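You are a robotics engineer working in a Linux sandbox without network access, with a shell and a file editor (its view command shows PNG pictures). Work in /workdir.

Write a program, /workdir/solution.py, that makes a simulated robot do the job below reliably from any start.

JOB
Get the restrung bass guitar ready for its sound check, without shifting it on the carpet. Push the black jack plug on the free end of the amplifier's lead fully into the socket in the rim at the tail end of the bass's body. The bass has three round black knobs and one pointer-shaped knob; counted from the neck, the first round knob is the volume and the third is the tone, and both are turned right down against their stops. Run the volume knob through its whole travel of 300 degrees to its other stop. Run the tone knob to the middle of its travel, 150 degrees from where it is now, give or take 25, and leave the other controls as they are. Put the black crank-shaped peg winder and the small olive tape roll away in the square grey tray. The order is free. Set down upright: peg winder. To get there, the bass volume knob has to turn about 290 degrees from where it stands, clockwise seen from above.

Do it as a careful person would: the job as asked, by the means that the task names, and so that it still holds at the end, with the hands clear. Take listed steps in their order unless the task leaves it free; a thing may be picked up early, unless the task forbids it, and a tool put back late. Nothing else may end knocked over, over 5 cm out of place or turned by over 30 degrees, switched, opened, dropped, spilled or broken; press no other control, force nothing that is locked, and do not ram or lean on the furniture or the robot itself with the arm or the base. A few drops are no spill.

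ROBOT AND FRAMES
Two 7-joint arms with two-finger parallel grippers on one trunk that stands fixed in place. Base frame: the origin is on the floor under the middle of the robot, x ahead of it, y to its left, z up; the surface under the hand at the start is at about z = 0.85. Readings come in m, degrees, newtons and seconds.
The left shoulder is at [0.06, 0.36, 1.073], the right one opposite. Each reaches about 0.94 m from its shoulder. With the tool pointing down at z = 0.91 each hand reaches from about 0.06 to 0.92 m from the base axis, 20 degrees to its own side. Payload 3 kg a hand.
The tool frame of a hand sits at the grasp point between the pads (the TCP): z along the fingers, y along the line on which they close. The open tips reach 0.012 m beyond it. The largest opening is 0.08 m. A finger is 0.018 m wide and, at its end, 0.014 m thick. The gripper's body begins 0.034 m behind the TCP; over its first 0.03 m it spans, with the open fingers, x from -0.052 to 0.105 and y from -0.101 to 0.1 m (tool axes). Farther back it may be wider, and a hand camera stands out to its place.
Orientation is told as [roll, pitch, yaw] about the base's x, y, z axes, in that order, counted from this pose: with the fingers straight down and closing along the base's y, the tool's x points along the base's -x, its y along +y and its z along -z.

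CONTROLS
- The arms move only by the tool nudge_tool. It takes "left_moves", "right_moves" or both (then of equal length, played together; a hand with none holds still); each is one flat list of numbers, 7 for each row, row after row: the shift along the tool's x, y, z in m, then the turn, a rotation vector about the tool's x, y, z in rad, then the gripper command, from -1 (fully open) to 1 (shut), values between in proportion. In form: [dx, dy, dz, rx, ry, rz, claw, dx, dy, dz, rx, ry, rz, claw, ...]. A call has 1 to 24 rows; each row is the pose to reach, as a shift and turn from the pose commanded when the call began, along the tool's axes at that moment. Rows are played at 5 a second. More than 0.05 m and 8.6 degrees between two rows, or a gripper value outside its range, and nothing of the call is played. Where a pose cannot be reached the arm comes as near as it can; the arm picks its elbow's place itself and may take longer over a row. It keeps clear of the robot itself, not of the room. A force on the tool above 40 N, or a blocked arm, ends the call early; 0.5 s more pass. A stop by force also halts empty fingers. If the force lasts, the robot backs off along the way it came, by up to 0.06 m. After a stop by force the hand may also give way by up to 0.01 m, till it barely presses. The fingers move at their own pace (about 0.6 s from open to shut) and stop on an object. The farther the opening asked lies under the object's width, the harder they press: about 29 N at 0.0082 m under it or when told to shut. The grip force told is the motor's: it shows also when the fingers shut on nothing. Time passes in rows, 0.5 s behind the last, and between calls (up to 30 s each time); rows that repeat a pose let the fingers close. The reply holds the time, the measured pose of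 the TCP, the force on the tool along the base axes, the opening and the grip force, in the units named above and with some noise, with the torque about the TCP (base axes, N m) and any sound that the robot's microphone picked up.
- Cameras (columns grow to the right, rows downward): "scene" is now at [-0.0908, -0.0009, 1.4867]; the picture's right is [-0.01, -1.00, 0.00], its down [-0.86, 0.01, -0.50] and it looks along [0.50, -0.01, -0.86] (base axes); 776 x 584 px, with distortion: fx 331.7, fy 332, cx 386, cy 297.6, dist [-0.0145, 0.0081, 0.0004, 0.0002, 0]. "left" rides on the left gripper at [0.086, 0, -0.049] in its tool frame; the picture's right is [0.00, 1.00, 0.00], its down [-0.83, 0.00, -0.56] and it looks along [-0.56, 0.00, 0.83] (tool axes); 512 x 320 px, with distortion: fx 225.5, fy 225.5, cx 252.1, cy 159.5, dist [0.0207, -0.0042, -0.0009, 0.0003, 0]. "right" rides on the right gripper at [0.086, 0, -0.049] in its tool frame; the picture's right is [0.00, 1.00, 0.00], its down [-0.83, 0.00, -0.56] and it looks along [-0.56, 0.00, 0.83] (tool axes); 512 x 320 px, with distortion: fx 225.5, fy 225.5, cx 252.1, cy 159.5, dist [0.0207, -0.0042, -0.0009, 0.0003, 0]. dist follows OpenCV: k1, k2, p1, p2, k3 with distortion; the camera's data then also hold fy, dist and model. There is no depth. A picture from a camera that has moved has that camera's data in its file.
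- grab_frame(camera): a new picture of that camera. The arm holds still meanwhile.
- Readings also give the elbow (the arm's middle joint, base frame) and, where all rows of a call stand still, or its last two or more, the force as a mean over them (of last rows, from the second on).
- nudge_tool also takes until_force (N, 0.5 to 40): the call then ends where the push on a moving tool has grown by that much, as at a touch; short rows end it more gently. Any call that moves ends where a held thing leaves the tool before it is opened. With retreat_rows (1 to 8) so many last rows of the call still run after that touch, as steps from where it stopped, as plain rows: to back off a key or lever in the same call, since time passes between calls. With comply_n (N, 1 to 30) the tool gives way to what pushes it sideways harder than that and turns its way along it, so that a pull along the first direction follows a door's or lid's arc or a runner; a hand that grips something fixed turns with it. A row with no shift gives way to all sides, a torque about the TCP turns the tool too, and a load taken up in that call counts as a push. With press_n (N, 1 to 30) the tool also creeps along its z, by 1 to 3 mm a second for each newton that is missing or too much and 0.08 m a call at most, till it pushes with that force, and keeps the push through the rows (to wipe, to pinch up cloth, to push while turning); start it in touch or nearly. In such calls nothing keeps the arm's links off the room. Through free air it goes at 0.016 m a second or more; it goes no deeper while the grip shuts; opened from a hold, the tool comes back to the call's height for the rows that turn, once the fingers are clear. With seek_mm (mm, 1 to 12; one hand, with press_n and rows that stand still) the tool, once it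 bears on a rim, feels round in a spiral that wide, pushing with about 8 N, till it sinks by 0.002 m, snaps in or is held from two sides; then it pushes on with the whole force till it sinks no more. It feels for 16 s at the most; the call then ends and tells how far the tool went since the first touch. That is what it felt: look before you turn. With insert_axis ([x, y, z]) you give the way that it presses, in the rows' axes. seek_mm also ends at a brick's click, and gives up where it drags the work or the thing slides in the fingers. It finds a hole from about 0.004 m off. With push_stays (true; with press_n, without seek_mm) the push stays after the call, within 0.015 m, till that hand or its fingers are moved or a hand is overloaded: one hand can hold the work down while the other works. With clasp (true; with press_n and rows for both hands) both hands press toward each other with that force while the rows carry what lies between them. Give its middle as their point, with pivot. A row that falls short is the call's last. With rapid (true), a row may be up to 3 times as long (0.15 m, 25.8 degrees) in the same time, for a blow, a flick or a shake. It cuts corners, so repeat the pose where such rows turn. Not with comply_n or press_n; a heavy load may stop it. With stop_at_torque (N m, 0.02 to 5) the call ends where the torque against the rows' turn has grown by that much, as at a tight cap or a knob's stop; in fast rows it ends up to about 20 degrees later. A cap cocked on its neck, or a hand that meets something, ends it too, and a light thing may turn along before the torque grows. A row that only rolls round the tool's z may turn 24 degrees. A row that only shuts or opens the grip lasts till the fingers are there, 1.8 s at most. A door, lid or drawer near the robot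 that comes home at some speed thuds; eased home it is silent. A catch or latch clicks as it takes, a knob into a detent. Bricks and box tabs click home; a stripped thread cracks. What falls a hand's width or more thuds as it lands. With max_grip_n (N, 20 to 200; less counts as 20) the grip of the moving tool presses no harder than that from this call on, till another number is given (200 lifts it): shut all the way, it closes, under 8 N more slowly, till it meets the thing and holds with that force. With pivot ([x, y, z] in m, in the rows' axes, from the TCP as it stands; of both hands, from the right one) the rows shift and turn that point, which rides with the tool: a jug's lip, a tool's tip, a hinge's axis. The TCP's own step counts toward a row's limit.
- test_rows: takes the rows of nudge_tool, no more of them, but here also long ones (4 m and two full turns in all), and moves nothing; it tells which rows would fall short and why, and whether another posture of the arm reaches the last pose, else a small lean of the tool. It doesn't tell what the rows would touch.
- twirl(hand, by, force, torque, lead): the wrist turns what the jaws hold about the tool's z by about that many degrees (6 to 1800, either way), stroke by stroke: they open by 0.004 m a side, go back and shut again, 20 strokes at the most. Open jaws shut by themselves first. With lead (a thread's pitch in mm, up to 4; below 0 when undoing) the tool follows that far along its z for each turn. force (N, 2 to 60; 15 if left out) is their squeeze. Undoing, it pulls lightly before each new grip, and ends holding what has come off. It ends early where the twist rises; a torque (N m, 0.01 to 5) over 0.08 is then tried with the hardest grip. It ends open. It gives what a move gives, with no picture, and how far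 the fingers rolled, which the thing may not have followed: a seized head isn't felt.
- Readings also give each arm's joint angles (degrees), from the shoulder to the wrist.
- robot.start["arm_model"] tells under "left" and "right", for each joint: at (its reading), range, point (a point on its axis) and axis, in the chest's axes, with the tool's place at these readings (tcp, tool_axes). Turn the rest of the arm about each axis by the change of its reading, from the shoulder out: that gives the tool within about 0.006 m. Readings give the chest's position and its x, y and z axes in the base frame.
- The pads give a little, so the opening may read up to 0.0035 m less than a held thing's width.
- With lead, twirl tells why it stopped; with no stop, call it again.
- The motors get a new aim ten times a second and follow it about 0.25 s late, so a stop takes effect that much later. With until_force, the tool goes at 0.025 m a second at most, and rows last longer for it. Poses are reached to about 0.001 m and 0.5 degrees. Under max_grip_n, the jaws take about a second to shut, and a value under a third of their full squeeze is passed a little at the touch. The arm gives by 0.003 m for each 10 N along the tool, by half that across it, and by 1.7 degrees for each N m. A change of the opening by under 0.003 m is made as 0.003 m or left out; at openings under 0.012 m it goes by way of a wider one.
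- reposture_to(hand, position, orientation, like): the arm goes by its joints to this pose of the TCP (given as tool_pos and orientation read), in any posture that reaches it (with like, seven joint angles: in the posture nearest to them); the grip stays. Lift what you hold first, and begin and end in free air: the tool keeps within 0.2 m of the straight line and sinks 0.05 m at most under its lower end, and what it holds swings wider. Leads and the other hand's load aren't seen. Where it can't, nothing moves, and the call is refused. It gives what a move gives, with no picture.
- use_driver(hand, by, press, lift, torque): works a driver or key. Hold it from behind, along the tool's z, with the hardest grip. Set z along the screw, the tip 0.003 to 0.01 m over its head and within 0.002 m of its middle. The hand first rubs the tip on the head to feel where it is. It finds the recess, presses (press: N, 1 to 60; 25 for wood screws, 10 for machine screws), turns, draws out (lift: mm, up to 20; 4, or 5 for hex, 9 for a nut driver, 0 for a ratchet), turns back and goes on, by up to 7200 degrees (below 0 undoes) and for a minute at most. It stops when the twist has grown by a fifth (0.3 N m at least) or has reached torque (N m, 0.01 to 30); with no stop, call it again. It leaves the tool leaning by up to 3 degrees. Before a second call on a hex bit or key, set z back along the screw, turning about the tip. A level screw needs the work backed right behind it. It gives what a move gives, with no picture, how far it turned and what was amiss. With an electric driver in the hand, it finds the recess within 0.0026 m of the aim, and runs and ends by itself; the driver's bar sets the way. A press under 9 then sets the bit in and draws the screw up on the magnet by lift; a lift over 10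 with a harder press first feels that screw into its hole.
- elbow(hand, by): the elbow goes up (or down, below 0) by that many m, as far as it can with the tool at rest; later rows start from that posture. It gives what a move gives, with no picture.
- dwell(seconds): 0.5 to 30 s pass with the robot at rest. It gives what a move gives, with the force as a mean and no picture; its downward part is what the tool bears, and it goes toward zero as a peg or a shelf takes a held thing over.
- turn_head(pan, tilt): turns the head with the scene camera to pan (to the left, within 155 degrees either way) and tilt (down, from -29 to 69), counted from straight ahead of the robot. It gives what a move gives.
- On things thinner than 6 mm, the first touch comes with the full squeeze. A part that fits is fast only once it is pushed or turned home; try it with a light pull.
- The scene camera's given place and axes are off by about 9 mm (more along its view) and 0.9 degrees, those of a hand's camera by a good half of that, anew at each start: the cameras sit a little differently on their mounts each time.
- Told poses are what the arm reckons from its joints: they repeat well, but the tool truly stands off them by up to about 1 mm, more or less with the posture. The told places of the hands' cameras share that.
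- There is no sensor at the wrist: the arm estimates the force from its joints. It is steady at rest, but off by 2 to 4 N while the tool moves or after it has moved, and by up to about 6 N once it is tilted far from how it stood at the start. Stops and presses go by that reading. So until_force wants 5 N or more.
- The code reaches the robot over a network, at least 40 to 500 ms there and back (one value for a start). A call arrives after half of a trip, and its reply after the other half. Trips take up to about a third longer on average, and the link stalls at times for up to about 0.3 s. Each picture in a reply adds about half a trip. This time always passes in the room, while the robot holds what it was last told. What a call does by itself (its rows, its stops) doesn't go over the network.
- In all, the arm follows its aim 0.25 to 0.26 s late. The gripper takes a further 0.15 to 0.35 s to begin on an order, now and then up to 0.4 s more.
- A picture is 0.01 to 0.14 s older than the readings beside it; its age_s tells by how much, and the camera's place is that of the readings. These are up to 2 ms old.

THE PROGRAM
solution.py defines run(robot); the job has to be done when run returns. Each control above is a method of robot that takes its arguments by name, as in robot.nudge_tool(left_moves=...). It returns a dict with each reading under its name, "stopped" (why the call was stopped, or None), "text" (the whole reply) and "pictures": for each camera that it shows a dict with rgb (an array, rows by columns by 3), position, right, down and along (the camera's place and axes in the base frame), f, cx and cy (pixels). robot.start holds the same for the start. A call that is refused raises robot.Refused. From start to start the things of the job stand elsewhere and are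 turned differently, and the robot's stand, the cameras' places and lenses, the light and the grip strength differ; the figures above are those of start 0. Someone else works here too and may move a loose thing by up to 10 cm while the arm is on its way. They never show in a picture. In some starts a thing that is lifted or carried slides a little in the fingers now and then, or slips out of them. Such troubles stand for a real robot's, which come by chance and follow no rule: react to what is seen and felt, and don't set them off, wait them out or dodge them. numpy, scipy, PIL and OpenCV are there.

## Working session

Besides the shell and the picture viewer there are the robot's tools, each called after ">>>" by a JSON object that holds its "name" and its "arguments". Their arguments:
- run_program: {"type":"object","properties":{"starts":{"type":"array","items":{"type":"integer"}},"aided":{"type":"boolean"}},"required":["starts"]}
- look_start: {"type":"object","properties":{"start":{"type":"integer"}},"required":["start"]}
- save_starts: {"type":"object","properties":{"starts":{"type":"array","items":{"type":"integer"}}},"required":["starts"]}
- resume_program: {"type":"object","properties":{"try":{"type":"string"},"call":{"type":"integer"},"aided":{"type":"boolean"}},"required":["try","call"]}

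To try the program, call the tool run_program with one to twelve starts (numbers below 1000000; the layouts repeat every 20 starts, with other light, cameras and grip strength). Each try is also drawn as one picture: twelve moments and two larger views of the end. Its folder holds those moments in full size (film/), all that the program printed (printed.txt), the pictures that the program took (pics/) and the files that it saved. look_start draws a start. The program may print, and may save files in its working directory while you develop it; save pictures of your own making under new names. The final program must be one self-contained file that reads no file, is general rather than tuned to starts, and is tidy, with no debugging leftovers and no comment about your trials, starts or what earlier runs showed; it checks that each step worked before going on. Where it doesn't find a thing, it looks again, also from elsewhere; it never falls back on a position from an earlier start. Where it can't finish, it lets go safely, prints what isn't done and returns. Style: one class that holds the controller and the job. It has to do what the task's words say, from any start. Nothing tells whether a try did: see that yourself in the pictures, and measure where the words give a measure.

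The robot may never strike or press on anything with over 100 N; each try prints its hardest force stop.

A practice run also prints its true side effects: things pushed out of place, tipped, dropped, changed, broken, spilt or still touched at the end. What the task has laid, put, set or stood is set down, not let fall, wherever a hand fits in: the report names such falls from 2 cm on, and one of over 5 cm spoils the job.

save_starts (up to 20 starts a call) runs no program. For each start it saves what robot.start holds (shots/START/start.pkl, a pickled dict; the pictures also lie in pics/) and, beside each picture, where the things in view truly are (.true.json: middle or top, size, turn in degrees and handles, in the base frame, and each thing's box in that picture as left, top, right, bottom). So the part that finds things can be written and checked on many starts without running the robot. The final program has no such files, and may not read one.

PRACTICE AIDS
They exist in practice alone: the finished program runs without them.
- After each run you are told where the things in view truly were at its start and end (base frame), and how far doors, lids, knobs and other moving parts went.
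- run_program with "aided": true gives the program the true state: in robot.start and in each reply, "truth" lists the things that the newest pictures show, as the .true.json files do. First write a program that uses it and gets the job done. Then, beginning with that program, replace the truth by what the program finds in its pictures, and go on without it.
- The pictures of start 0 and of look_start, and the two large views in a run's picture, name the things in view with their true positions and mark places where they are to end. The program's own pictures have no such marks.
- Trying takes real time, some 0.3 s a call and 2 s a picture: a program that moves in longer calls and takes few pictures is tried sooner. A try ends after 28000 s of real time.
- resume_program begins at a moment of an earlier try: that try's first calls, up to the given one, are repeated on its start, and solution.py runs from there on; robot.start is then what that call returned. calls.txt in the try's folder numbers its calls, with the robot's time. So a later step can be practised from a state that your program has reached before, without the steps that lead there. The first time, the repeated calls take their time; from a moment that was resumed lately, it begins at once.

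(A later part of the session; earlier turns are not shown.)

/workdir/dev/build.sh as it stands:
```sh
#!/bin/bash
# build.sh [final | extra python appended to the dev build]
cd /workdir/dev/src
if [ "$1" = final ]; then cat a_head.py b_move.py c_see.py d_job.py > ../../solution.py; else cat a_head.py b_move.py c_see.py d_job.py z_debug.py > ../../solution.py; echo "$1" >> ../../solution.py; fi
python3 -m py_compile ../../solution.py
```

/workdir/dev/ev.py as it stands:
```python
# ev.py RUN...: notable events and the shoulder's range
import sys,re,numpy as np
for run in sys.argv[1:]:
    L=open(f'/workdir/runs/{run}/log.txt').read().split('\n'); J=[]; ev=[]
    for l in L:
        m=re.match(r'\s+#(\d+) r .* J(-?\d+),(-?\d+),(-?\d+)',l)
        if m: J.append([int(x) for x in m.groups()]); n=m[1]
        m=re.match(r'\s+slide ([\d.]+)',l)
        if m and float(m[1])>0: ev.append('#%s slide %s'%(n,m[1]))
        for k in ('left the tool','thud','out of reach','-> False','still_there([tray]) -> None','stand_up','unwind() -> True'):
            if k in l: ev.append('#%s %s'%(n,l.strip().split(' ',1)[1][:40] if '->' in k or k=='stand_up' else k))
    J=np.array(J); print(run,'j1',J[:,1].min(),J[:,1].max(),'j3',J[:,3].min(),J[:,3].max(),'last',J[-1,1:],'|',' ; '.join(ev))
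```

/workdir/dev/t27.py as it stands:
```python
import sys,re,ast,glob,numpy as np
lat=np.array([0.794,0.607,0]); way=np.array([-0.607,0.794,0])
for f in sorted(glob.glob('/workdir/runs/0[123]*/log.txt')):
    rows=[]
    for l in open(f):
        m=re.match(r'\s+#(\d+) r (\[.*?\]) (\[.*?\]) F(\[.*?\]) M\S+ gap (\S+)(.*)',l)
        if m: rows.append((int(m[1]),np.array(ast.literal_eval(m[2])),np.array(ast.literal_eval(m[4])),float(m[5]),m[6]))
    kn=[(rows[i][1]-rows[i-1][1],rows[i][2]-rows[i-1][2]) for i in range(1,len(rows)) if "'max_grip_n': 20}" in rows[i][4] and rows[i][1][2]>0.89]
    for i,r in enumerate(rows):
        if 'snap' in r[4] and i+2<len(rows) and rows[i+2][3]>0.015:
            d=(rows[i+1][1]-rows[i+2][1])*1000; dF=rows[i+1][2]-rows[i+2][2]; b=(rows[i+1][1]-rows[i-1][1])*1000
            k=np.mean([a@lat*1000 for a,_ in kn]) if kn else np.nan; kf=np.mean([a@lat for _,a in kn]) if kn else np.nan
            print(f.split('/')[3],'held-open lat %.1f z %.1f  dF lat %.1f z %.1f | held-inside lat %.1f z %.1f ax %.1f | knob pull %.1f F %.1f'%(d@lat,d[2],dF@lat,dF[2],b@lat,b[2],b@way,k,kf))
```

```bash
cd /workdir/dev; python3 t27.py | tail -4; for s in 103 44 45 56; do echo == $s; grep -E "push_home|insert\(|lay_plug|read_knobs|turn_knob|slide|snap" ../runs/035_start$s/log.txt | cut -c1-260; done; python3 ev.py 035_start103 035_start44 035_start45 035_start56
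```

```text
035_start103 held-open lat -0.4 z -1.1  dF lat 2.0 z -3.5 | held-inside lat -0.1 z 0.1 ax 3.2 | knob pull -0.1 F 0.1
035_start44 held-open lat -0.2 z 0.1  dF lat 0.9 z -1.8 | held-inside lat -0.1 z -0.1 ax 4.5 | knob pull -0.4 F -0.5
035_start45 held-open lat -0.1 z 1.2  dF lat -0.1 z 1.0 | held-inside lat -0.3 z 0.6 ax 4.2 | knob pull -0.4 F -0.8
035_start56 held-open lat 0.3 z 2.2  dF lat 2.1 z 1.0 | held-inside lat 0.6 z 1.5 ax 8.7 | knob pull -0.2 F -1.8
== 103
        slide 0.0000
        slide 0.0000
        slide 0.0000
        slide 0.0000
  107.1 read_knobs() -> {volume:Thing([0.6744, -0.0516, 0.912] 0 q0.81 c243 line 330), boost:Thing([0.6841, -0.0947, 0.9085] 0 q0.88 c231 line 310), tone:Thing([0.6839, -0.1377, 0.9053] 0 q0.80 c226 line 328)}
  128.2 turn_knob([Thing([0.6839, -0.1377, 0.9053] 0 q0.80 c226 line 328)]) -> None
  184.8 turn_knob([Thing([0.6744, -0.0516, 0.912] 0 q0.81 c243 line 330)]) -> None
  199.6 read_knobs() -> {volume:Thing([0.6748, -0.0517, 0.9122] 0 q0.82 c247 line 30), boost:Thing([0.6844, -0.0945, 0.9089] 0 q0.88 c232 line 310), tone:Thing([0.6842, -0.1374, 0.9058] 0 q0.81 c225 line 180)}
  242.1 insert() -> True
   #127 r [0.7281, -0.2048, 0.8763] [-0.3, -3.0, 127.3] F[20.9, -13.5, -8.0] M0.08 gap 0.0112 J-17,44,37 {'press_n': 24, 'insert_axis': [-1, 0, 0]} heard: snap
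  260.5 push_home() -> True
== 44
        slide 0.0000
        slide 0.0000
        slide 0.0000
        slide 0.0000
  102.6 read_knobs() -> {volume:Thing([0.7246, -0.1008, 0.9117] 0 q0.81 c223 line 328), boost:Thing([0.7344, -0.1441, 0.9082] 0 q0.87 c214 line 310), tone:Thing([0.734, -0.1873, 0.905] 0 q0.82 c213 line 328)}
  121.9 turn_knob([Thing([0.734, -0.1873, 0.905] 0 q0.82 c213 line 328)]) -> None
  166.6 turn_knob([Thing([0.7246, -0.1008, 0.9117] 0 q0.81 c223 line 328)]) -> None
  179.9 read_knobs() -> {volume:Thing([0.7249, -0.101, 0.9113] 0 q0.80 c232 line 30), boost:Thing([0.7347, -0.1441, 0.9082] 0 q0.86 c219 line 308), tone:Thing([0.7343, -0.1872, 0.905] 0 q0.81 c216 line 180)}
  219.1 insert() -> True
   #132 r [0.7784, -0.2545, 0.8757] [-0.5, -2.4, 127.4] F[24.0, -11.5, -6.8] M0.12 gap 0.0112 J-11,47,25 {'press_n': 24, 'insert_axis': [-1, 0, 0]} heard: snap
  236.9 push_home() -> True
== 45
        slide 0.0000
        slide 0.0000
        slide 0.0000
        slide 0.0000
  108.8 read_knobs() -> {volume:Thing([0.7246, -0.0518, 0.9122] 0 q0.79 c223 line 330), boost:Thing([0.7346, -0.0947, 0.9088] 0 q0.84 c212 line 310), tone:Thing([0.7347, -0.1377, 0.9068] 0 q0.73 c207 line 328)}
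  131.6 turn_knob([Thing([0.7347, -0.1377, 0.9068] 0 q0.73 c207 line 328)]) -> None
  185.9 turn_knob([Thing([0.7246, -0.0518, 0.9122] 0 q0.79 c223 line 330)]) -> None
  199.6 read_knobs() -> {volume:Thing([0.725, -0.0523, 0.9117] 0 q0.77 c217 line 32), boost:Thing([0.7349, -0.0949, 0.9092] 0 q0.85 c209 line 310), tone:Thing([0.7346, -0.1378, 0.9064] 0 q0.76 c205 line 180)}
  243.4 insert() -> True
   #126 r [0.7782, -0.205, 0.8762] [-0.3, -2.8, 127.8] F[23.7, -12.3, -5.8] M-0.2 gap 0.0112 J6,46,7 {'press_n': 24, 'insert_axis': [-1, 0, 0]} heard: snap
  263.6 push_home() -> True
== 56
        slide 0.0000
        slide 0.0000
        slide 0.0000
        slide 0.0000
  110.7 read_knobs() -> {volume:Thing([0.7745, -0.1018, 0.911] 0 q0.80 c240 line 330), boost:Thing([0.7843, -0.1447, 0.9079] 0 q0.87 c227 line 310), tone:Thing([0.7844, -0.1877, 0.9049] 0 q0.80 c224 line 328)}
  135.3 turn_knob([Thing([0.7844, -0.1877, 0.9049] 0 q0.80 c224 line 328)]) -> None
  186.7 turn_knob([Thing([0.7745, -0.1018, 0.911] 0 q0.80 c240 line 330)]) -> None
  201.1 read_knobs() -> {volume:Thing([0.7747, -0.1021, 0.9108] 0 q0.82 c236 line 32), boost:Thing([0.7845, -0.1451, 0.9078] 0 q0.87 c226 line 308), tone:Thing([0.7844, -0.1882, 0.9045] 0 q0.80 c222 line 180)}
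  247.5 insert() -> True
   #122 r [0.8256, -0.2516, 0.8771] [-0.7, -2.6, 127.5] F[23.7, -10.3, -4.9] M0.16 gap 0.011 J-2,56,17 {'press_n': 24, 'insert_axis': [-1, 0, 0]} heard: snap
  267.6 push_home() -> True
035_start103 j1 -24 23 j3 -24 46 last [-17  38  46] | 
035_start44 j1 -21 25 j3 -47 31 last [-7 46 31] | #17 take([tape]) -> False
035_start45 j1 -4 43 j3 -44 17 last [ 3 43 17] | 
035_start56 j1 -13 28 j3 -36 24 last [-4 47 24] | 
```

```bash
cd /workdir/dev; grep -B4 -A3 "stop_at_torque" ../runs/035_start45/log.txt | cut -c1-330; echo; grep -B4 -A3 "stop_at_torque" ../runs/035_start44/log.txt | cut -c1-330; echo; sed -n '/#11 /,/#24 /p' ../runs/035_start44/log.txt | cut -c1-220
```

```text
   #87 r [0.7248, -0.0525, 0.9134] [1.6, -4.2, 70.0] F[-0.2, -0.2, -0.8] M0.03 gap 0.024 J33,42,-11  
   #88 r [0.7249, -0.0525, 0.9134] [1.5, -4.2, 70.1] F[0.1, -0.1, -0.8] M0.04 gap 0.035 J32,42,-11  
   #89 r [0.7249, -0.0524, 0.9136] [-3.8, -2.9, 141.2] F[0.7, -0.1, 0.0] M-0.15 gap 0.035 J23,41,0  
   #90 r [0.7249, -0.0523, 0.9136] [-3.7, -2.9, 140.8] F[0.8, -0.4, -0.3] M-0.12 gap 0.0255 J23,41,0 {'max_grip_n': 20} 
   #91 r [0.7249, -0.0523, 0.9136] [-3.4, -3.2, 135.1] F[0.0, -0.4, -0.1] M0.13 gap 0.0255 J24,41,0 {'stop_at_torque': 0.25} stopped in row 5 (right hand): the torque grew by the amount asked; the commanded pose is now the measured one
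   #92 r [0.7249, -0.0523, 0.9136] [-3.4, -3.2, 135.2] F[0.1, -0.4, 0.0] M0.13 gap 0.0345 J24,41,0  
   #93 r [0.7248, -0.0521, 0.9137] [-3.8, -2.8, 141.0] F[0.6, 0.3, -1.1] M-0.09 gap 0.0345 J23,41,0  
   #94 r [0.7248, -0.0523, 0.9136] [-3.8, -2.9, 140.9] F[0.4, 0.4, -0.9] M-0.06 gap 0.0253 J23,41,0 {'max_grip_n': 20} 
   #95 r [0.7248, -0.0521, 0.9138] [-3.0, -3.6, 127.7] F[2.6, -0.6, -0.1] M-0.05 gap 0.0253 J25,41,-1 {'stop_at_torque': 0.25} stopped in row 11 (right hand): the torque grew by the amount asked; the commanded pose is now the measured one
   #96 r [0.7247, -0.0521, 0.9138] [-3.0, -3.6, 127.7] F[1.2, -1.4, 0.1] M-0.07 gap 0.0343 J25,41,-1  
   #97 r [0.7249, -0.0542, 0.9429] [-3.0, -3.6, 127.7] F[-0.1, -0.3, -1.9] M0.01 gap 0.0343 J24,38,-1  
  185.9 turn_knob([Thing([0.7246, -0.0518, 0.9122] 0 q0.79 c223 line 330)]) -> None

   #97 r [0.7247, -0.1012, 0.9129] [1.7, -4.2, 69.5] F[1.1, 1.2, -1.2] M0.11 gap 0.0238 J13,38,8  
   #98 r [0.7247, -0.1011, 0.9128] [1.7, -4.2, 69.5] F[0.7, 1.5, -1.2] M0.12 gap 0.0348 J13,38,8  
   #99 r [0.7253, -0.1006, 0.9131] [-3.5, -3.0, 140.5] F[1.3, 0.5, 0.4] M0.12 gap 0.0348 J3,40,21  
   #100 r [0.7246, -0.1012, 0.9131] [-3.3, -3.1, 140.2] F[0.5, 0.3, 0.2] M0.07 gap 0.0255 J3,39,21 {'max_grip_n': 20} 
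   #101 r [0.7242, -0.1013, 0.9135] [-2.0, -4.3, 113.6] F[2.1, 0.4, -1.5] M0.13 gap 0.0253 J6,38,17 {'stop_at_torque': 0.25} 
   #102 r [0.7242, -0.101, 0.9132] [-2.0, -4.3, 113.1] F[1.7, 0.7, -1.8] M0.02 gap 0.0352 J6,38,16  
   #103 r [0.7252, -0.1032, 0.9423] [-2.0, -4.3, 113.1] F[2.0, 1.3, -0.6] M0.14 gap 0.0352 J6,36,17  
  166.6 turn_knob([Thing([0.7246, -0.1008, 0.9117] 0 q0.81 c223 line 328)]) -> None

   #11 grab_frame 
   17.2 seek([amplifier]) -> True
           = Thing([0.8804, -0.6653, 0.85] 1 q0.84 c0)
   17.2 seek([bass]) -> True
           = Thing([0.7347, -0.1864, 0.85] 1 q0.85 c351)
   17.2 seek([plug]) -> True
           = Thing([0.648, -0.4005, 0.85] 0 q0.74 c418)
   17.2 seek([tray]) -> True
           = Thing([0.466, -0.6034, 0.85] 130 q0.98 c3041)
   17.2 seek([tape]) -> True
           = Thing([0.4516, -0.7708, 0.85] 0 q0.80 c102)
   17.2 seek([winder]) -> True
           = Thing([0.3966, -0.4791, 0.85] -140 q0.86 c919)
   17.2 grasps([tape]) -> [Plan({'cost': 0.339, 'pitch': 0, 'yaw': 0.0})]
   17.2 grasps([winder]) -> [Plan({'cost': 0.085, 'pitch': 0, 'yaw': -50.044})]
   #12 test_rows every row is in reach
   #13 r [0.4519, -0.7707, 0.9617] [-0.3, -0.1, -0.1] F[0.2, 1.7, 0.4] M0.06 gap 0.08 J-7,14,-39  
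   #14 grab_frame 
   29.9 still_there([tape]) -> True
           = Thing([0.4514, -0.7699, 0.85] 0 q0.88 c280)
   #15 r [0.4513, -0.7706, 0.8895] [0.2, 0.0, 0.0] F[1.1, 0.8, 1.5] M0.14 gap 0.043 J-10,22,-36  
   #16 grab_frame 
   #17 r [0.4511, -0.7702, 0.959] [0.1, 0.0, 0.0] F[1.4, -0.2, -1.3] M0.02 gap 0.043 J-6,14,-40  
   33.6 take([tape]) -> False
           = Thing([0.4514, -0.7699, 0.85] 0 q0.88 c280)
   33.6 stow([tape]) -> None
   #18 r [0.4514, -0.7695, 0.9905] [-0.4, 0.0, 0.0] F[1.8, 1.2, -0.4] M0.06 gap 0.08 J-5,10,-41  
   #19 grab_frame 
   #20 r [0.4518, -0.7698, 0.99] [0.3, 0.1, -60.3] F[0.3, 0.8, 0.1] M0.02 gap 0.08 J0,12,-47  
   #21 grab_frame 
   37.8 seek([tape]) -> True
           = Thing([0.4889, -0.8516, 0.85] 0 q0.93 c354)
   37.8 search([tape]) -> None
   37.8 grasps([tape]) -> [Plan({'cost': 0.339, 'pitch': 0, 'yaw': 0.0})]
   37.8 grasps([winder]) -> [Plan({'cost': 0.085, 'pitch': 0, 'yaw': -50.044})]
   #22 test_rows every row is in reach
   #23 r [0.4893, -0.8518, 0.9603] [-0.3, 0.3, 0.5] F[1.8, 0.8, -0.4] M-0.09 gap 0.08 J-19,28,-33  
   #24 grab_frame 
```

```bash
cd /workdir/dev; ./build.sh final; awk 'length>120{print FILENAME": "FNR}' ../solution.py; wc -l ../solution.py; python3 - <<'E'
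import ast,re
s=open('/workdir/solution.py').read(); t=ast.parse(s)
names=[n.name for n in ast.walk(t) if isinstance(n,ast.FunctionDef)]
for n in t.body:
    if isinstance(n,ast.Assign):
        names+=[x.id for tg in n.targets for x in ast.walk(tg) if isinstance(x,ast.Name)]
    if isinstance(n,(ast.Import,ast.ImportFrom)): names+=[a.asname or a.name for a in n.names]
print([n for n in names if len(re.findall(r'\b%s\b'%n,s))<2])
for f in ast.walk(t):
    if isinstance(f,ast.FunctionDef):
        st={x.id for x in ast.walk(f) if isinstance(x,ast.Name) and isinstance(x.ctx,ast.Store)}|{a.arg for a in f.args.args}
        ld={x.id for x in ast.walk(f) if isinstance(x,ast.Name) and isinstance(x.ctx,ast.Load)}
        if st-ld-{'_'}: print(f.name,st-ld-{'_'})
E
cp ../solution.py final_036.py; cp -r src src_036
```

```text
1176 ../solution.py
['__init__']
probes {'self'}
candidates {'plane'}
approach {'self'}
```

>>> {"name": "run_program", "arguments": {"starts": [130,131,132,133,134,135,136,137,138,139]}}

```text
start 130: the program ran to its end; ended at 225 s after 135 calls; force stops 0; side effects: none; picture: runs/036_start130/film.png
truly, at the start (base frame, m): black jack plug middle [0.583, -0.3, 0.856], turned -90.0 degrees; bass guitar middle [0.566, 0.344, 0.911], turned 38.0 degrees; bass volume knob middle [0.675, -0.001, 0.904], turned to 0.0 degrees (shut 0.0, open 300.0); bass tone knob middle [0.684, -0.087, 0.898], turned to 0.0 degrees (shut 0.0, open 300.0); peg winder middle [0.47, -0.578, 0.887], turned -96.0 degrees; grey tray top [0.503, -0.688, 0.854], turned -162.0 degrees; olive masking tape roll middle [0.388, -0.684, 0.859], turned -114.0 degrees; bass boost knob middle [0.684, -0.044, 0.901], turned to 20.0 degrees (shut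 0.0, open 300.0); filter pointer knob middle [0.668, -0.125, 0.894], turned to 135.0 degrees (shut 0.0, open 150.0); pickup selector switch middle [0.508, 0.232, 0.927], turned to 0.0 degrees (shut -22.0, open 22.0); pot nut spanner middle [0.58, -0.475, 0.851], turned -88.0 degrees
truly, at the end (base frame, m): black jack plug middle [0.73, -0.157, 0.868], turned 38.0 degrees; bass guitar middle [0.566, 0.345, 0.911], turned 38.0 degrees; bass volume knob middle [0.674, -0.001, 0.904], turned to 299.7 degrees (shut 0.0, open 300.0); bass tone knob middle [0.684, -0.087, 0.898], turned to 151.5 degrees (shut 0.0, open 300.0); peg winder middle [0.478, -0.692, 0.891], turned -87.0 degrees; grey tray top [0.503, -0.688, 0.854], turned -162.0 degrees; olive masking tape roll middle [0.51, -0.686, 0.863], turned -142.0 degrees; filter pointer knob middle [0.668, -0.125, 0.894], turned to 135.0 degrees (shut 0.0, open 150.0); bass boost knob middle [0.684, -0.044, 0.901], turned to 20.0 degrees (shut 0.0, open 300.0); contact cleaner spray button middle [0.929, -0.014, 0.974], slid to -0.0 (shut 0.0, open 0.003); instrument lead middle [0.716, -0.31, 0.887]; contact cleaner can middle [0.929, -0.014, 0.907], turned -70.0 degrees; purple guitar pick middle [0.943, 0.108, 1.007], turned -90.0 degrees; silver jack plug middle [0.808, -0.476, 1.053], turned -90.0 degrees; copper desoldering braid middle [0.843, 0.071, 0.853]; black guitar pick middle [0.949, 0.126, 1.006], turned 110.0 degrees
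truly, parts that move: bass volume knob turns from 0 (shut) to 300 (open) degrees: 0 at the start, 0 to 299.7 on the way, 299.7 at the end; bass tone knob turns from 0 (shut) to 300 (open) degrees: 0 at the start, 0 to 151.5 on the way, 151.5 at the end; bass boost knob turns from 0 (shut) to 300 (open) degrees: 20 at the start, 20 to 20 on the way, 20 at the end; filter pointer knob turns from 0 (shut) to 150 (open) degrees: 135 at the start, 135 to 135 on the way, 135 at the end; pickup selector switch turns from -22 (shut) to 22 (open) degrees: 0 at the start, 0 to 0 on the way, 0 at the end; amplifier volume knob turns from 0 (shut) to 300 (open) degrees: 0 at the start, 0 to 0 on the way, 0 at the end; amplifier power switch turns from -22 (shut) to 22 (open) degrees: -22 at the start, -22 to -22 on the way, -22 at the end; contact cleaner spray button slides from 0 (shut) to 3 (open) mm: -0 at the start, -0 to -0 on the way, -0 at the end

start 131: the program ran to its end; ended at 234 s after 135 calls; force stops 0; side effects: none; picture: runs/036_start131/film.png
truly, at the start (base frame, m): black jack plug middle [0.583, -0.4, 0.856], turned -90.0 degrees; bass guitar middle [0.566, 0.244, 0.911], turned 38.0 degrees; bass volume knob middle [0.675, -0.101, 0.904], turned to 0.0 degrees (shut 0.0, open 300.0); bass tone knob middle [0.684, -0.187, 0.898], turned to 0.0 degrees (shut 0.0, open 300.0); peg winder middle [0.374, -0.674, 0.887], turned -13.0 degrees; grey tray top [0.416, -0.532, 0.854], turned 92.0 degrees; olive masking tape roll middle [0.445, -0.743, 0.859], turned 46.0 degrees; pickup selector switch middle [0.508, 0.132, 0.927], turned to 0.0 degrees (shut -22.0, open 22.0); grey tray middle [0.416, -0.532, 0.862], turned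 92.0 degrees; bass boost knob middle [0.684, -0.144, 0.901], turned to 20.0 degrees (shut 0.0, open 300.0); filter pointer knob middle [0.668, -0.225, 0.894], turned to 135.0 degrees (shut 0.0, open 150.0)
truly, at the end (base frame, m): black jack plug middle [0.73, -0.257, 0.868], turned 38.0 degrees; bass guitar middle [0.567, 0.244, 0.911], turned 38.0 degrees; bass volume knob middle [0.675, -0.101, 0.904], turned to 300.0 degrees (shut 0.0, open 300.0); bass tone knob middle [0.684, -0.187, 0.898], turned to 151.1 degrees (shut 0.0, open 300.0); peg winder middle [0.444, -0.541, 0.891], turned -101.0 degrees; grey tray top [0.416, -0.532, 0.854], turned 92.0 degrees; olive masking tape roll middle [0.403, -0.533, 0.863], turned 47.0 degrees; filter pointer knob middle [0.667, -0.225, 0.894], turned to 135.0 degrees (shut 0.0, open 150.0); bass boost knob middle [0.684, -0.144, 0.901], turned to 20.0 degrees (shut 0.0, open 300.0); contact cleaner spray button middle [0.929, -0.114, 0.974], slid to -0.0 (shut 0.0, open 0.003); instrument lead middle [0.717, -0.405, 0.887]; contact cleaner can middle [0.929, -0.114, 0.907], turned -70.0 degrees; purple guitar pick middle [0.943, 0.008, 1.007], turned -90.0 degrees; silver jack plug middle [0.808, -0.576, 1.053], turned -90.0 degrees; copper desoldering braid middle [0.843, -0.029, 0.853]; black guitar pick middle [0.949, 0.026, 1.006], turned 110.0 degrees
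truly, parts that move: bass volume knob turns from 0 (shut) to 300 (open) degrees: 0 at the start, 0 to 300 on the way, 300 at the end; bass tone knob turns from 0 (shut) to 300 (open) degrees: 0 at the start, 0 to 151.1 on the way, 151.1 at the end; pickup selector switch turns from -22 (shut) to 22 (open) degrees: 0 at the start, 0 to 0 on the way, 0 at the end; bass boost knob turns from 0 (shut) to 300 (open) degrees: 20 at the start, 20 to 20 on the way, 20 at the end; filter pointer knob turns from 0 (shut) to 150 (open) degrees: 135 at the start, 135 to 135 on the way, 135 at the end; amplifier volume knob turns from 0 (shut) to 300 (open) degrees: 0 at the start, 0 to 0 on the way, 0 at the end; amplifier power switch turns from -22 (shut) to 22 (open) degrees: -22 at the start, -22 to -22 on the way, -22 at the end; contact cleaner spray button slides from 0 (shut) to 3 (open) mm: -0 at the start, -0 to -0 on the way, -0 at the end

start 132: the program ran to its end; ended at 260 s after 156 calls; force stops 0; side effects: none; picture: runs/036_start132/film.png
truly, at the start (base frame, m): black jack plug middle [0.583, -0.3, 0.856], turned -90.0 degrees; bass guitar middle [0.566, 0.344, 0.911], turned 38.0 degrees; bass volume knob middle [0.675, -0.001, 0.904], turned to 0.0 degrees (shut 0.0, open 300.0); bass tone knob middle [0.684, -0.087, 0.898], turned to 0.0 degrees (shut 0.0, open 300.0); peg winder middle [0.443, -0.644, 0.887], turned 81.0 degrees; grey tray top [0.356, -0.457, 0.854], turned 69.0 degrees; olive masking tape roll middle [0.341, -0.716, 0.859], turned 162.0 degrees; bass boost knob middle [0.684, -0.044, 0.901], turned to 20.0 degrees (shut 0.0, open 300.0); filter pointer knob middle [0.668, -0.125, 0.894], turned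 to 135.0 degrees (shut 0.0, open 150.0); grey tray middle [0.356, -0.457, 0.862], turned 69.0 degrees; pickup selector switch middle [0.508, 0.232, 0.927], turned to 0.0 degrees (shut -22.0, open 22.0)
truly, at the end (base frame, m): black jack plug middle [0.73, -0.157, 0.868], turned 38.0 degrees; bass guitar middle [0.566, 0.344, 0.911], turned 38.0 degrees; bass volume knob middle [0.674, -0.001, 0.904], turned to 299.6 degrees (shut 0.0, open 300.0); bass tone knob middle [0.684, -0.087, 0.898], turned to 151.1 degrees (shut 0.0, open 300.0); peg winder middle [0.354, -0.44, 0.891], turned 55.0 degrees; grey tray top [0.356, -0.457, 0.854], turned 69.0 degrees; olive masking tape roll middle [0.374, -0.464, 0.863], turned 141.0 degrees; filter pointer knob middle [0.667, -0.125, 0.894], turned to 135.0 degrees (shut 0.0, open 150.0); bass boost knob middle [0.684, -0.044, 0.901], turned to 20.0 degrees (shut 0.0, open 300.0); instrument lead middle [0.716, -0.309, 0.887]; contact cleaner can middle [0.929, -0.014, 0.907], turned -70.0 degrees; silver jack plug middle [0.808, -0.476, 1.053], turned -90.0 degrees; purple guitar pick middle [0.943, 0.108, 1.007], turned -90.0 degrees; copper desoldering braid middle [0.843, 0.071, 0.853]; black guitar pick middle [0.949, 0.126, 1.006], turned 110.0 degrees; green guitar pick middle [0.93, 0.134, 1.006], turned -70.0 degrees
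truly, parts that move: bass volume knob turns from 0 (shut) to 300 (open) degrees: 0 at the start, 0 to 299.6 on the way, 299.6 at the end; bass tone knob turns from 0 (shut) to 300 (open) degrees: 0 at the start, 0 to 151.1 on the way, 151.1 at the end; bass boost knob turns from 0 (shut) to 300 (open) degrees: 20 at the start, 20 to 20 on the way, 20 at the end; filter pointer knob turns from 0 (shut) to 150 (open) degrees: 135 at the start, 135 to 135 on the way, 135 at the end; pickup selector switch turns from -22 (shut) to 22 (open) degrees: 0 at the start, 0 to 0 on the way, 0 at the end; amplifier volume knob turns from 0 (shut) to 300 (open) degrees: 0 at the start, 0 to 0 on the way, 0 at the end; amplifier power switch turns from -22 (shut) to 22 (open) degrees: -22 at the start, -22 to -22 on the way, -22 at the end; preamp switch turns from -22 (shut) to 22 (open) degrees: 22 at the start, 22 to 22 on the way, 22 at the end

start 133: the program ran to its end; ended at 295 s after 135 calls; force stops 0; side effects: none; picture: runs/036_start133/film.png
truly, at the start (base frame, m): black jack plug middle [0.583, -0.35, 0.856], turned -90.0 degrees; bass guitar middle [0.567, 0.294, 0.911], turned 38.0 degrees; bass volume knob middle [0.675, -0.052, 0.904], turned to 0.0 degrees (shut 0.0, open 300.0); bass tone knob middle [0.684, -0.137, 0.898], turned to 0.0 degrees (shut 0.0, open 300.0); peg winder middle [0.621, -0.468, 0.887], turned -179.0 degrees; grey tray top [0.373, -0.644, 0.854], turned -136.0 degrees; olive masking tape roll middle [0.527, -0.789, 0.859], turned -124.0 degrees; bass boost knob middle [0.684, -0.095, 0.901], turned to 20.0 degrees (shut 0.0, open 300.0); pickup selector switch middle [0.508, 0.182, 0.927], turned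 to 0.0 degrees (shut -22.0, open 22.0); filter pointer knob middle [0.668, -0.176, 0.894], turned to 135.0 degrees (shut 0.0, open 150.0); pot nut spanner middle [0.58, -0.525, 0.851], turned -88.0 degrees; grey tray middle [0.373, -0.644, 0.862], turned -136.0 degrees; instrument lead middle [0.654, -0.369, 0.886]; orange guitar pick middle [0.628, -0.515, 0.851], turned -122.0 degrees; white guitar pick middle [0.628, -0.555, 0.851], turned -86.0 degrees; silver jack plug middle [0.808, -0.526, 1.053], turned -90.0 degrees
truly, at the end (base frame, m): black jack plug middle [0.73, -0.207, 0.868], turned 38.0 degrees; bass guitar middle [0.567, 0.294, 0.911], turned 38.0 degrees; bass volume knob middle [0.675, -0.051, 0.904], turned to 299.5 degrees (shut 0.0, open 300.0); bass tone knob middle [0.684, -0.137, 0.898], turned to 150.7 degrees (shut 0.0, open 300.0); peg winder middle [0.37, -0.666, 0.891], turned -167.0 degrees; olive masking tape roll middle [0.361, -0.632, 0.863], turned -169.0 degrees; filter pointer knob middle [0.668, -0.175, 0.894], turned to 135.0 degrees (shut 0.0, open 150.0); bass boost knob middle [0.684, -0.094, 0.901], turned to 20.0 degrees (shut 0.0, open 300.0); contact cleaner spray button middle [0.929, -0.064, 0.974], slid to -0.0 (shut 0.0, open 0.003); instrument lead middle [0.717, -0.357, 0.887]; contact cleaner can middle [0.929, -0.064, 0.907], turned -70.0 degrees; silver jack plug middle [0.808, -0.526, 1.053], turned -90.0 degrees; purple guitar pick middle [0.943, 0.057, 1.007], turned -90.0 degrees; copper desoldering braid middle [0.843, 0.021, 0.853]; black guitar pick middle [0.949, 0.075, 1.006], turned 110.0 degrees; green guitar pick middle [0.93, 0.084, 1.006], turned -70.0 degrees
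truly, parts that move: bass volume knob turns from 0 (shut) to 300 (open) degrees: 0 at the start, 0 to 299.5 on the way, 299.5 at the end; bass tone knob turns from 0 (shut) to 300 (open) degrees: 0 at the start, 0 to 150.9 on the way, 150.7 at the end; bass boost knob turns from 0 (shut) to 300 (open) degrees: 20 at the start, 20 to 20 on the way, 20 at the end; pickup selector switch turns from -22 (shut) to 22 (open) degrees: 0 at the start, 0 to 0 on the way, 0 at the end; filter pointer knob turns from 0 (shut) to 150 (open) degrees: 135 at the start, 135 to 135 on the way, 135 at the end; amplifier volume knob turns from 0 (shut) to 300 (open) degrees: 0 at the start, 0 to 0 on the way, 0 at the end; contact cleaner spray button slides from 0 (shut) to 3 (open) mm: -0 at the start, -0 to -0 on the way, -0 at the end; preamp switch turns from -22 (shut) to 22 (open) degrees: 22 at the start, 22 to 22 on the way, 22 at the end

start 134: the program ran to its end; ended at 230 s after 135 calls; force stops 0; side effects: none; picture: runs/036_start134/film.png
truly, at the start (base frame, m): black jack plug middle [0.533, -0.45, 0.856], turned -90.0 degrees; bass guitar middle [0.516, 0.194, 0.911], turned 38.0 degrees; bass volume knob middle [0.625, -0.151, 0.904], turned to 0.0 degrees (shut 0.0, open 300.0); bass tone knob middle [0.634, -0.237, 0.898], turned to 0.0 degrees (shut 0.0, open 300.0); peg winder middle [0.492, -0.665, 0.887], turned -176.0 degrees; grey tray top [0.412, -0.557, 0.854], turned -123.0 degrees; olive masking tape roll middle [0.415, -0.738, 0.859], turned 132.0 degrees; pickup selector switch middle [0.458, 0.082, 0.927], turned to 0.0 degrees (shut -22.0, open 22.0); bass boost knob middle [0.634, -0.194, 0.901], turned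 to 20.0 degrees (shut 0.0, open 300.0); green guitar pick middle [0.88, -0.016, 1.006], turned -70.0 degrees; purple guitar pick middle [0.893, -0.042, 1.007], turned -90.0 degrees; filter pointer knob middle [0.618, -0.275, 0.894], turned to 135.0 degrees (shut 0.0, open 150.0); steel pin middle [0.886, 0.036, 1.01], turned -85.0 degrees; black guitar pick middle [0.899, -0.024, 1.006], turned 110.0 degrees; yoghurt cup middle [0.741, 0.049, 0.877], turned -15.0 degrees; fibre shim middle [0.901, 0.038, 1.009], turned -80.0 degrees
truly, at the end (base frame, m): black jack plug middle [0.68, -0.307, 0.868], turned 38.0 degrees; bass guitar middle [0.517, 0.194, 0.911], turned 38.0 degrees; bass volume knob middle [0.625, -0.151, 0.904], turned to 300.0 degrees (shut 0.0, open 300.0); bass tone knob middle [0.634, -0.237, 0.898], turned to 151.3 degrees (shut 0.0, open 300.0); peg winder middle [0.406, -0.581, 0.891], turned 161.0 degrees; grey tray top [0.412, -0.557, 0.854], turned -123.0 degrees; olive masking tape roll middle [0.402, -0.545, 0.863], turned 99.0 degrees; filter pointer knob middle [0.618, -0.275, 0.894], turned to 135.0 degrees (shut 0.0, open 150.0); bass boost knob middle [0.634, -0.194, 0.901], turned to 20.0 degrees (shut 0.0, open 300.0); instrument lead middle [0.667, -0.456, 0.887]; contact cleaner can middle [0.879, -0.164, 0.907], turned -70.0 degrees; silver jack plug middle [0.758, -0.626, 1.053], turned -90.0 degrees; purple guitar pick middle [0.893, -0.042, 1.007], turned -90.0 degrees; copper desoldering braid middle [0.793, -0.079, 0.853]; black guitar pick middle [0.899, -0.024, 1.006], turned 110.0 degrees; green guitar pick middle [0.88, -0.016, 1.006], turned -70.0 degrees
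truly, parts that move: bass volume knob turns from 0 (shut) to 300 (open) degrees: 0 at the start, 0 to 300 on the way, 300 at the end; bass tone knob turns from 0 (shut) to 300 (open) degrees: 0 at the start, 0 to 151.4 on the way, 151.3 at the end; pickup selector switch turns from -22 (shut) to 22 (open) degrees: 0 at the start, 0 to 0 on the way, 0 at the end; bass boost knob turns from 0 (shut) to 300 (open) degrees: 20 at the start, 20 to 20 on the way, 20 at the end; filter pointer knob turns from 0 (shut) to 150 (open) degrees: 135 at the start, 135 to 135 on the way, 135 at the end; amplifier volume knob turns from 0 (shut) to 300 (open) degrees: 0 at the start, 0 to 0 on the way, 0 at the end; amplifier power switch turns from -22 (shut) to 22 (open) degrees: -22 at the start, -22 to -22 on the way, -22 at the end; preamp switch turns from -22 (shut) to 22 (open) degrees: 22 at the start, 22 to 22 on the way, 22 at the end

start 135: the program ran to its end; ended at 260 s after 135 calls; force stops 0; side effects: none; picture: runs/036_start135/film.png
truly, at the start (base frame, m): black jack plug middle [0.533, -0.35, 0.856], turned -90.0 degrees; bass guitar middle [0.516, 0.294, 0.911], turned 38.0 degrees; bass volume knob middle [0.625, -0.051, 0.904], turned to 0.0 degrees (shut 0.0, open 300.0); bass tone knob middle [0.634, -0.137, 0.898], turned to 0.0 degrees (shut 0.0, open 300.0); peg winder middle [0.607, -0.551, 0.887], turned -91.0 degrees; grey tray top [0.434, -0.553, 0.854], turned -99.0 degrees; olive masking tape roll middle [0.336, -0.791, 0.859], turned 136.0 degrees; bass boost knob middle [0.634, -0.094, 0.901], turned to 20.0 degrees (shut 0.0, open 300.0); grey tray middle [0.434, -0.553, 0.862], turned -99.0 degrees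; filter pointer knob middle [0.618, -0.175, 0.894], turned to 135.0 degrees (shut 0.0, open 150.0); pickup selector switch middle [0.458, 0.182, 0.927], turned to 0.0 degrees (shut -22.0, open 22.0); pot nut spanner middle [0.53, -0.525, 0.851], turned -88.0 degrees
truly, at the end (base frame, m): black jack plug middle [0.68, -0.207, 0.868], turned 38.0 degrees; bass guitar middle [0.516, 0.294, 0.911], turned 38.0 degrees; bass volume knob middle [0.624, -0.051, 0.904], turned to 299.6 degrees (shut 0.0, open 300.0); bass tone knob middle [0.634, -0.137, 0.898], turned to 151.2 degrees (shut 0.0, open 300.0); peg winder middle [0.417, -0.56, 0.891], turned -99.0 degrees; grey tray top [0.434, -0.553, 0.854], turned -99.0 degrees; olive masking tape roll middle [0.453, -0.555, 0.863], turned 142.0 degrees; filter pointer knob middle [0.617, -0.175, 0.894], turned to 135.0 degrees (shut 0.0, open 150.0); bass boost knob middle [0.634, -0.094, 0.901], turned to 20.0 degrees (shut 0.0, open 300.0); instrument lead middle [0.668, -0.355, 0.887]; contact cleaner can middle [0.879, -0.064, 0.907], turned -70.0 degrees; silver jack plug middle [0.758, -0.526, 1.053], turned -90.0 degrees; purple guitar pick middle [0.893, 0.058, 1.007], turned -90.0 degrees; copper desoldering braid middle [0.793, 0.021, 0.853]; black guitar pick middle [0.899, 0.076, 1.006], turned 110.0 degrees; green guitar pick middle [0.88, 0.084, 1.006], turned -70.0 degrees
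truly, parts that move: bass volume knob turns from 0 (shut) to 300 (open) degrees: 0 at the start, 0 to 299.6 on the way, 299.6 at the end; bass tone knob turns from 0 (shut) to 300 (open) degrees: 0 at the start, 0 to 151.2 on the way, 151.2 at the end; bass boost knob turns from 0 (shut) to 300 (open) degrees: 20 at the start, 20 to 20 on the way, 20 at the end; filter pointer knob turns from 0 (shut) to 150 (open) degrees: 135 at the start, 135 to 135 on the way, 135 at the end; pickup selector switch turns from -22 (shut) to 22 (open) degrees: 0 at the start, 0 to 0 on the way, 0 at the end; amplifier volume knob turns from 0 (shut) to 300 (open) degrees: 0 at the start, 0 to 0 on the way, 0 at the end; amplifier power switch turns from -22 (shut) to 22 (open) degrees: -22 at the start, -22 to -22 on the way, -22 at the end; preamp switch turns from -22 (shut) to 22 (open) degrees: 22 at the start, 22 to 22 on the way, 22 at the end

start 136: the program ran to its end; ended at 263 s after 145 calls; force stops 0; side effects: none; picture: runs/036_start136/film.png
truly, at the start (base frame, m): black jack plug middle [0.683, -0.4, 0.856], turned -90.0 degrees; bass guitar middle [0.666, 0.244, 0.911], turned 38.0 degrees; bass volume knob middle [0.775, -0.101, 0.904], turned to 0.0 degrees (shut 0.0, open 300.0); bass tone knob middle [0.784, -0.187, 0.898], turned to 0.0 degrees (shut 0.0, open 300.0); peg winder middle [0.683, -0.487, 0.887], turned 39.0 degrees; grey tray top [0.469, -0.537, 0.854], turned 24.0 degrees; olive masking tape roll middle [0.441, -0.68, 0.859], turned 99.0 degrees; grey tray middle [0.469, -0.537, 0.862], turned 24.0 degrees
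truly, at the end (base frame, m): black jack plug middle [0.829, -0.257, 0.868], turned 38.0 degrees; bass guitar middle [0.666, 0.245, 0.911], turned 38.0 degrees; bass volume knob middle [0.774, -0.101, 0.904], turned to 300.0 degrees (shut 0.0, open 300.0); bass tone knob middle [0.783, -0.187, 0.898], turned to 150.9 degrees (shut 0.0, open 300.0); peg winder middle [0.486, -0.548, 0.891], turned 40.0 degrees; grey tray top [0.469, -0.537, 0.854], turned 24.0 degrees; olive masking tape roll middle [0.462, -0.52, 0.863], turned 35.0 degrees; filter pointer knob middle [0.767, -0.225, 0.894], turned to 135.0 degrees (shut 0.0, open 150.0); bass boost knob middle [0.784, -0.144, 0.901], turned to 20.0 degrees (shut 0.0, open 300.0); instrument lead middle [0.817, -0.405, 0.887]; contact cleaner can middle [1.029, -0.114, 0.907], turned -70.0 degrees; silver jack plug middle [0.908, -0.576, 1.053], turned -90.0 degrees; purple guitar pick middle [1.043, 0.008, 1.007], turned -90.0 degrees; copper desoldering braid middle [0.943, -0.029, 0.853]; black guitar pick middle [1.049, 0.026, 1.006], turned 110.0 degrees; green guitar pick middle [1.03, 0.034, 1.006], turned -70.0 degrees
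truly, parts that move: bass volume knob turns from 0 (shut) to 300 (open) degrees: 0 at the start, 0 to 300 on the way, 300 at the end; bass tone knob turns from 0 (shut) to 300 (open) degrees: 0 at the start, 0 to 150.9 on the way, 150.9 at the end; amplifier volume knob turns from 0 (shut) to 300 (open) degrees: 0 at the start, 0 to 0 on the way, 0 at the end; filter pointer knob turns from 0 (shut) to 150 (open) degrees: 135 at the start, 135 to 135 on the way, 135 at the end; bass boost knob turns from 0 (shut) to 300 (open) degrees: 20 at the start, 20 to 20 on the way, 20 at the end; pickup selector switch turns from -22 (shut) to 22 (open) degrees: 0 at the start, 0 to 0 on the way, 0 at the end; preamp switch turns from -22 (shut) to 22 (open) degrees: 22 at the start, 22 to 22 on the way, 22 at the end

start 137: the program ran to its end; ended at 243 s after 135 calls; force stops 0; side effects: none; picture: runs/036_start137/film.png
truly, at the start (base frame, m): black jack plug middle [0.583, -0.35, 0.856], turned -90.0 degrees; bass guitar middle [0.566, 0.294, 0.911], turned 38.0 degrees; bass volume knob middle [0.675, -0.051, 0.904], turned to 0.0 degrees (shut 0.0, open 300.0); bass tone knob middle [0.684, -0.137, 0.898], turned to 0.0 degrees (shut 0.0, open 300.0); peg winder middle [0.676, -0.621, 0.887], turned 160.0 degrees; grey tray top [0.497, -0.695, 0.854], turned -80.0 degrees; olive masking tape roll middle [0.555, -0.843, 0.859], turned 39.0 degrees; bass boost knob middle [0.684, -0.094, 0.901], turned to 20.0 degrees (shut 0.0, open 300.0); filter pointer knob middle [0.668, -0.175, 0.894], turned to 135.0 degrees (shut 0.0, open 150.0); pickup selector switch middle [0.508, 0.182, 0.927], turned to 0.0 degrees (shut -22.0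, open 22.0)
truly, at the end (base frame, m): black jack plug middle [0.73, -0.207, 0.868], turned 38.0 degrees; bass guitar middle [0.567, 0.295, 0.911], turned 38.0 degrees; bass volume knob middle [0.675, -0.051, 0.904], turned to 300.0 degrees (shut 0.0, open 300.0); bass tone knob middle [0.684, -0.137, 0.898], turned to 151.4 degrees (shut 0.0, open 300.0); peg winder middle [0.519, -0.687, 0.891], turned 99.0 degrees; grey tray top [0.497, -0.695, 0.854], turned -80.0 degrees; olive masking tape roll middle [0.484, -0.697, 0.863], turned 50.0 degrees; filter pointer knob middle [0.667, -0.175, 0.894], turned to 135.0 degrees (shut 0.0, open 150.0); bass boost knob middle [0.684, -0.094, 0.901], turned to 20.0 degrees (shut 0.0, open 300.0); contact cleaner spray button middle [0.929, -0.064, 0.974], slid to -0.0 (shut 0.0, open 0.003); instrument lead middle [0.717, -0.355, 0.887]; contact cleaner can middle [0.929, -0.064, 0.907], turned -70.0 degrees; silver jack plug middle [0.808, -0.526, 1.053], turned -90.0 degrees; purple guitar pick middle [0.943, 0.058, 1.007], turned -90.0 degrees; copper desoldering braid middle [0.843, 0.021, 0.853]; black guitar pick middle [0.949, 0.076, 1.006], turned 110.0 degrees
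truly, parts that move: bass volume knob turns from 0 (shut) to 300 (open) degrees: 0 at the start, 0 to 300 on the way, 300 at the end; bass tone knob turns from 0 (shut) to 300 (open) degrees: 0 at the start, 0 to 151.5 on the way, 151.4 at the end; bass boost knob turns from 0 (shut) to 300 (open) degrees: 20 at the start, 20 to 20 on the way, 20 at the end; filter pointer knob turns from 0 (shut) to 150 (open) degrees: 135 at the start, 135 to 135 on the way, 135 at the end; pickup selector switch turns from -22 (shut) to 22 (open) degrees: 0 at the start, 0 to 0 on the way, 0 at the end; amplifier power switch turns from -22 (shut) to 22 (open) degrees: -22 at the start, -22 to -22 on the way, -22 at the end; amplifier volume knob turns from 0 (shut) to 300 (open) degrees: 0 at the start, 0 to 0 on the way, 0 at the end; contact cleaner spray button slides from 0 (shut) to 3 (open) mm: -0 at the start, -0 to -0 on the way, -0 at the end

start 138: the program ran to its end; ended at 289 s after 159 calls; force stops 0; side effects: none; picture: runs/036_start138/film.png
truly, at the start (base frame, m): black jack plug middle [0.583, -0.4, 0.856], turned -90.0 degrees; bass guitar middle [0.567, 0.244, 0.911], turned 38.0 degrees; bass volume knob middle [0.675, -0.102, 0.904], turned to 0.0 degrees (shut 0.0, open 300.0); bass tone knob middle [0.684, -0.187, 0.898], turned to 0.0 degrees (shut 0.0, open 300.0); peg winder middle [0.618, -0.671, 0.887], turned -109.0 degrees; grey tray top [0.464, -0.646, 0.854], turned -6.0 degrees; olive masking tape roll middle [0.767, -0.668, 0.859], turned 128.0 degrees; grey tray middle [0.464, -0.646, 0.862], turned -6.0 degrees; silver jack plug middle [0.808, -0.576, 1.053], turned -90.0 degrees; pot nut spanner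 middle [0.58, -0.575, 0.851], turned -88.0 degrees; instrument lead middle [0.654, -0.419, 0.886]; amplifier volume knob middle [0.82, -0.622, 1.053], turned to 0.0 degrees (shut 0.0, open 300.0); orange guitar pick middle [0.628, -0.565, 0.851], turned -122.0 degrees; white guitar pick middle [0.628, -0.605, 0.851], turned -86.0 degrees
truly, at the end (base frame, m): black jack plug middle [0.729, -0.257, 0.868], turned 38.0 degrees; bass guitar middle [0.566, 0.244, 0.911], turned 38.0 degrees; bass volume knob middle [0.674, -0.101, 0.904], turned to 300.0 degrees (shut 0.0, open 300.0); bass tone knob middle [0.683, -0.187, 0.898], turned to 149.5 degrees (shut 0.0, open 300.0); peg winder middle [0.439, -0.653, 0.891], turned -110.0 degrees; grey tray top [0.464, -0.646, 0.854], turned -6.0 degrees; olive masking tape roll middle [0.482, -0.644, 0.863], turned -78.0 degrees; filter pointer knob middle [0.667, -0.225, 0.894], turned to 135.0 degrees (shut 0.0, open 150.0); bass boost knob middle [0.684, -0.144, 0.901], turned to 20.0 degrees (shut 0.0, open 300.0); instrument lead middle [0.718, -0.405, 0.887]; contact cleaner can middle [0.929, -0.114, 0.907], turned -70.0 degrees; silver jack plug middle [0.808, -0.576, 1.053], turned -90.0 degrees; purple guitar pick middle [0.943, 0.007, 1.007], turned -90.0 degrees; copper desoldering braid middle [0.843, -0.029, 0.853]; black guitar pick middle [0.949, 0.025, 1.006], turned 110.0 degrees; green guitar pick middle [0.93, 0.034, 1.006], turned -70.0 degrees
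truly, parts that move: bass volume knob turns from 0 (shut) to 300 (open) degrees: 0 at the start, 0 to 300 on the way, 300 at the end; bass tone knob turns from 0 (shut) to 300 (open) degrees: 0 at the start, 0 to 149.5 on the way, 149.5 at the end; amplifier volume knob turns from 0 (shut) to 300 (open) degrees: 0 at the start, 0 to 0 on the way, 0 at the end; amplifier power switch turns from -22 (shut) to 22 (open) degrees: -22 at the start, -22 to -22 on the way, -22 at the end; filter pointer knob turns from 0 (shut) to 150 (open) degrees: 135 at the start, 135 to 135 on the way, 135 at the end; bass boost knob turns from 0 (shut) to 300 (open) degrees: 20 at the start, 20 to 20 on the way, 20 at the end; pickup selector switch turns from -22 (shut) to 22 (open) degrees: 0 at the start, 0 to 0 on the way, 0 at the end; preamp switch turns from -22 (shut) to 22 (open) degrees: 22 at the start, 22 to 22 on the way, 22 at the end

start 139: the program ran to its end; ended at 237 s after 135 calls; force stops 0; side effects: none; picture: runs/036_start139/film.png
truly, at the start (base frame, m): black jack plug middle [0.633, -0.35, 0.856], turned -90.0 degrees; bass guitar middle [0.617, 0.294, 0.911], turned 38.0 degrees; bass volume knob middle [0.725, -0.052, 0.904], turned to 0.0 degrees (shut 0.0, open 300.0); bass tone knob middle [0.734, -0.137, 0.898], turned to 0.0 degrees (shut 0.0, open 300.0); peg winder middle [0.573, -0.688, 0.887], turned 166.0 degrees; grey tray top [0.405, -0.536, 0.854], turned -32.0 degrees; olive masking tape roll middle [0.584, -0.726, 0.859], turned -93.0 degrees; pickup selector switch middle [0.558, 0.182, 0.927], turned to 0.0 degrees (shut -22.0, open 22.0); bass boost knob middle [0.734, -0.095, 0.901], turned to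 20.0 degrees (shut 0.0, open 300.0); grey tray middle [0.405, -0.536, 0.862], turned -32.0 degrees; filter pointer knob middle [0.718, -0.176, 0.894], turned to 135.0 degrees (shut 0.0, open 150.0)
truly, at the end (base frame, m): black jack plug middle [0.779, -0.207, 0.868], turned 38.0 degrees; bass guitar middle [0.616, 0.294, 0.911], turned 38.0 degrees; bass volume knob middle [0.724, -0.051, 0.904], turned to 299.2 degrees (shut 0.0, open 300.0); bass tone knob middle [0.734, -0.137, 0.898], turned to 150.9 degrees (shut 0.0, open 300.0); peg winder middle [0.409, -0.512, 0.891], turned 148.0 degrees; grey tray top [0.405, -0.536, 0.854], turned -32.0 degrees; olive masking tape roll middle [0.396, -0.551, 0.863], turned -114.0 degrees; filter pointer knob middle [0.717, -0.175, 0.894], turned to 135.0 degrees (shut 0.0, open 150.0); bass boost knob middle [0.734, -0.094, 0.901], turned to 20.0 degrees (shut 0.0, open 300.0); instrument lead middle [0.768, -0.355, 0.887]; contact cleaner can middle [0.979, -0.064, 0.907], turned -70.0 degrees; silver jack plug middle [0.858, -0.526, 1.053], turned -90.0 degrees; purple guitar pick middle [0.993, 0.057, 1.007], turned -90.0 degrees; copper desoldering braid middle [0.893, 0.021, 0.853]; black guitar pick middle [0.999, 0.075, 1.006], turned 110.0 degrees; green guitar pick middle [0.98, 0.084, 1.006], turned -70.0 degrees
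truly, parts that move: bass volume knob turns from 0 (shut) to 300 (open) degrees: 0 at the start, 0 to 299.2 on the way, 299.2 at the end; bass tone knob turns from 0 (shut) to 300 (open) degrees: 0 at the start, 0 to 150.9 on the way, 150.9 at the end; pickup selector switch turns from -22 (shut) to 22 (open) degrees: 0 at the start, 0 to 0 on the way, 0 at the end; bass boost knob turns from 0 (shut) to 300 (open) degrees: 20 at the start, 20 to 20 on the way, 20 at the end; filter pointer knob turns from 0 (shut) to 150 (open) degrees: 135 at the start, 135 to 135 on the way, 135 at the end; amplifier volume knob turns from 0 (shut) to 300 (open) degrees: 0 at the start, 0 to 0 on the way, 0 at the end; preamp switch turns from -22 (shut) to 22 (open) degrees: 22 at the start, 22 to 22 on the way, 22 at the end
```

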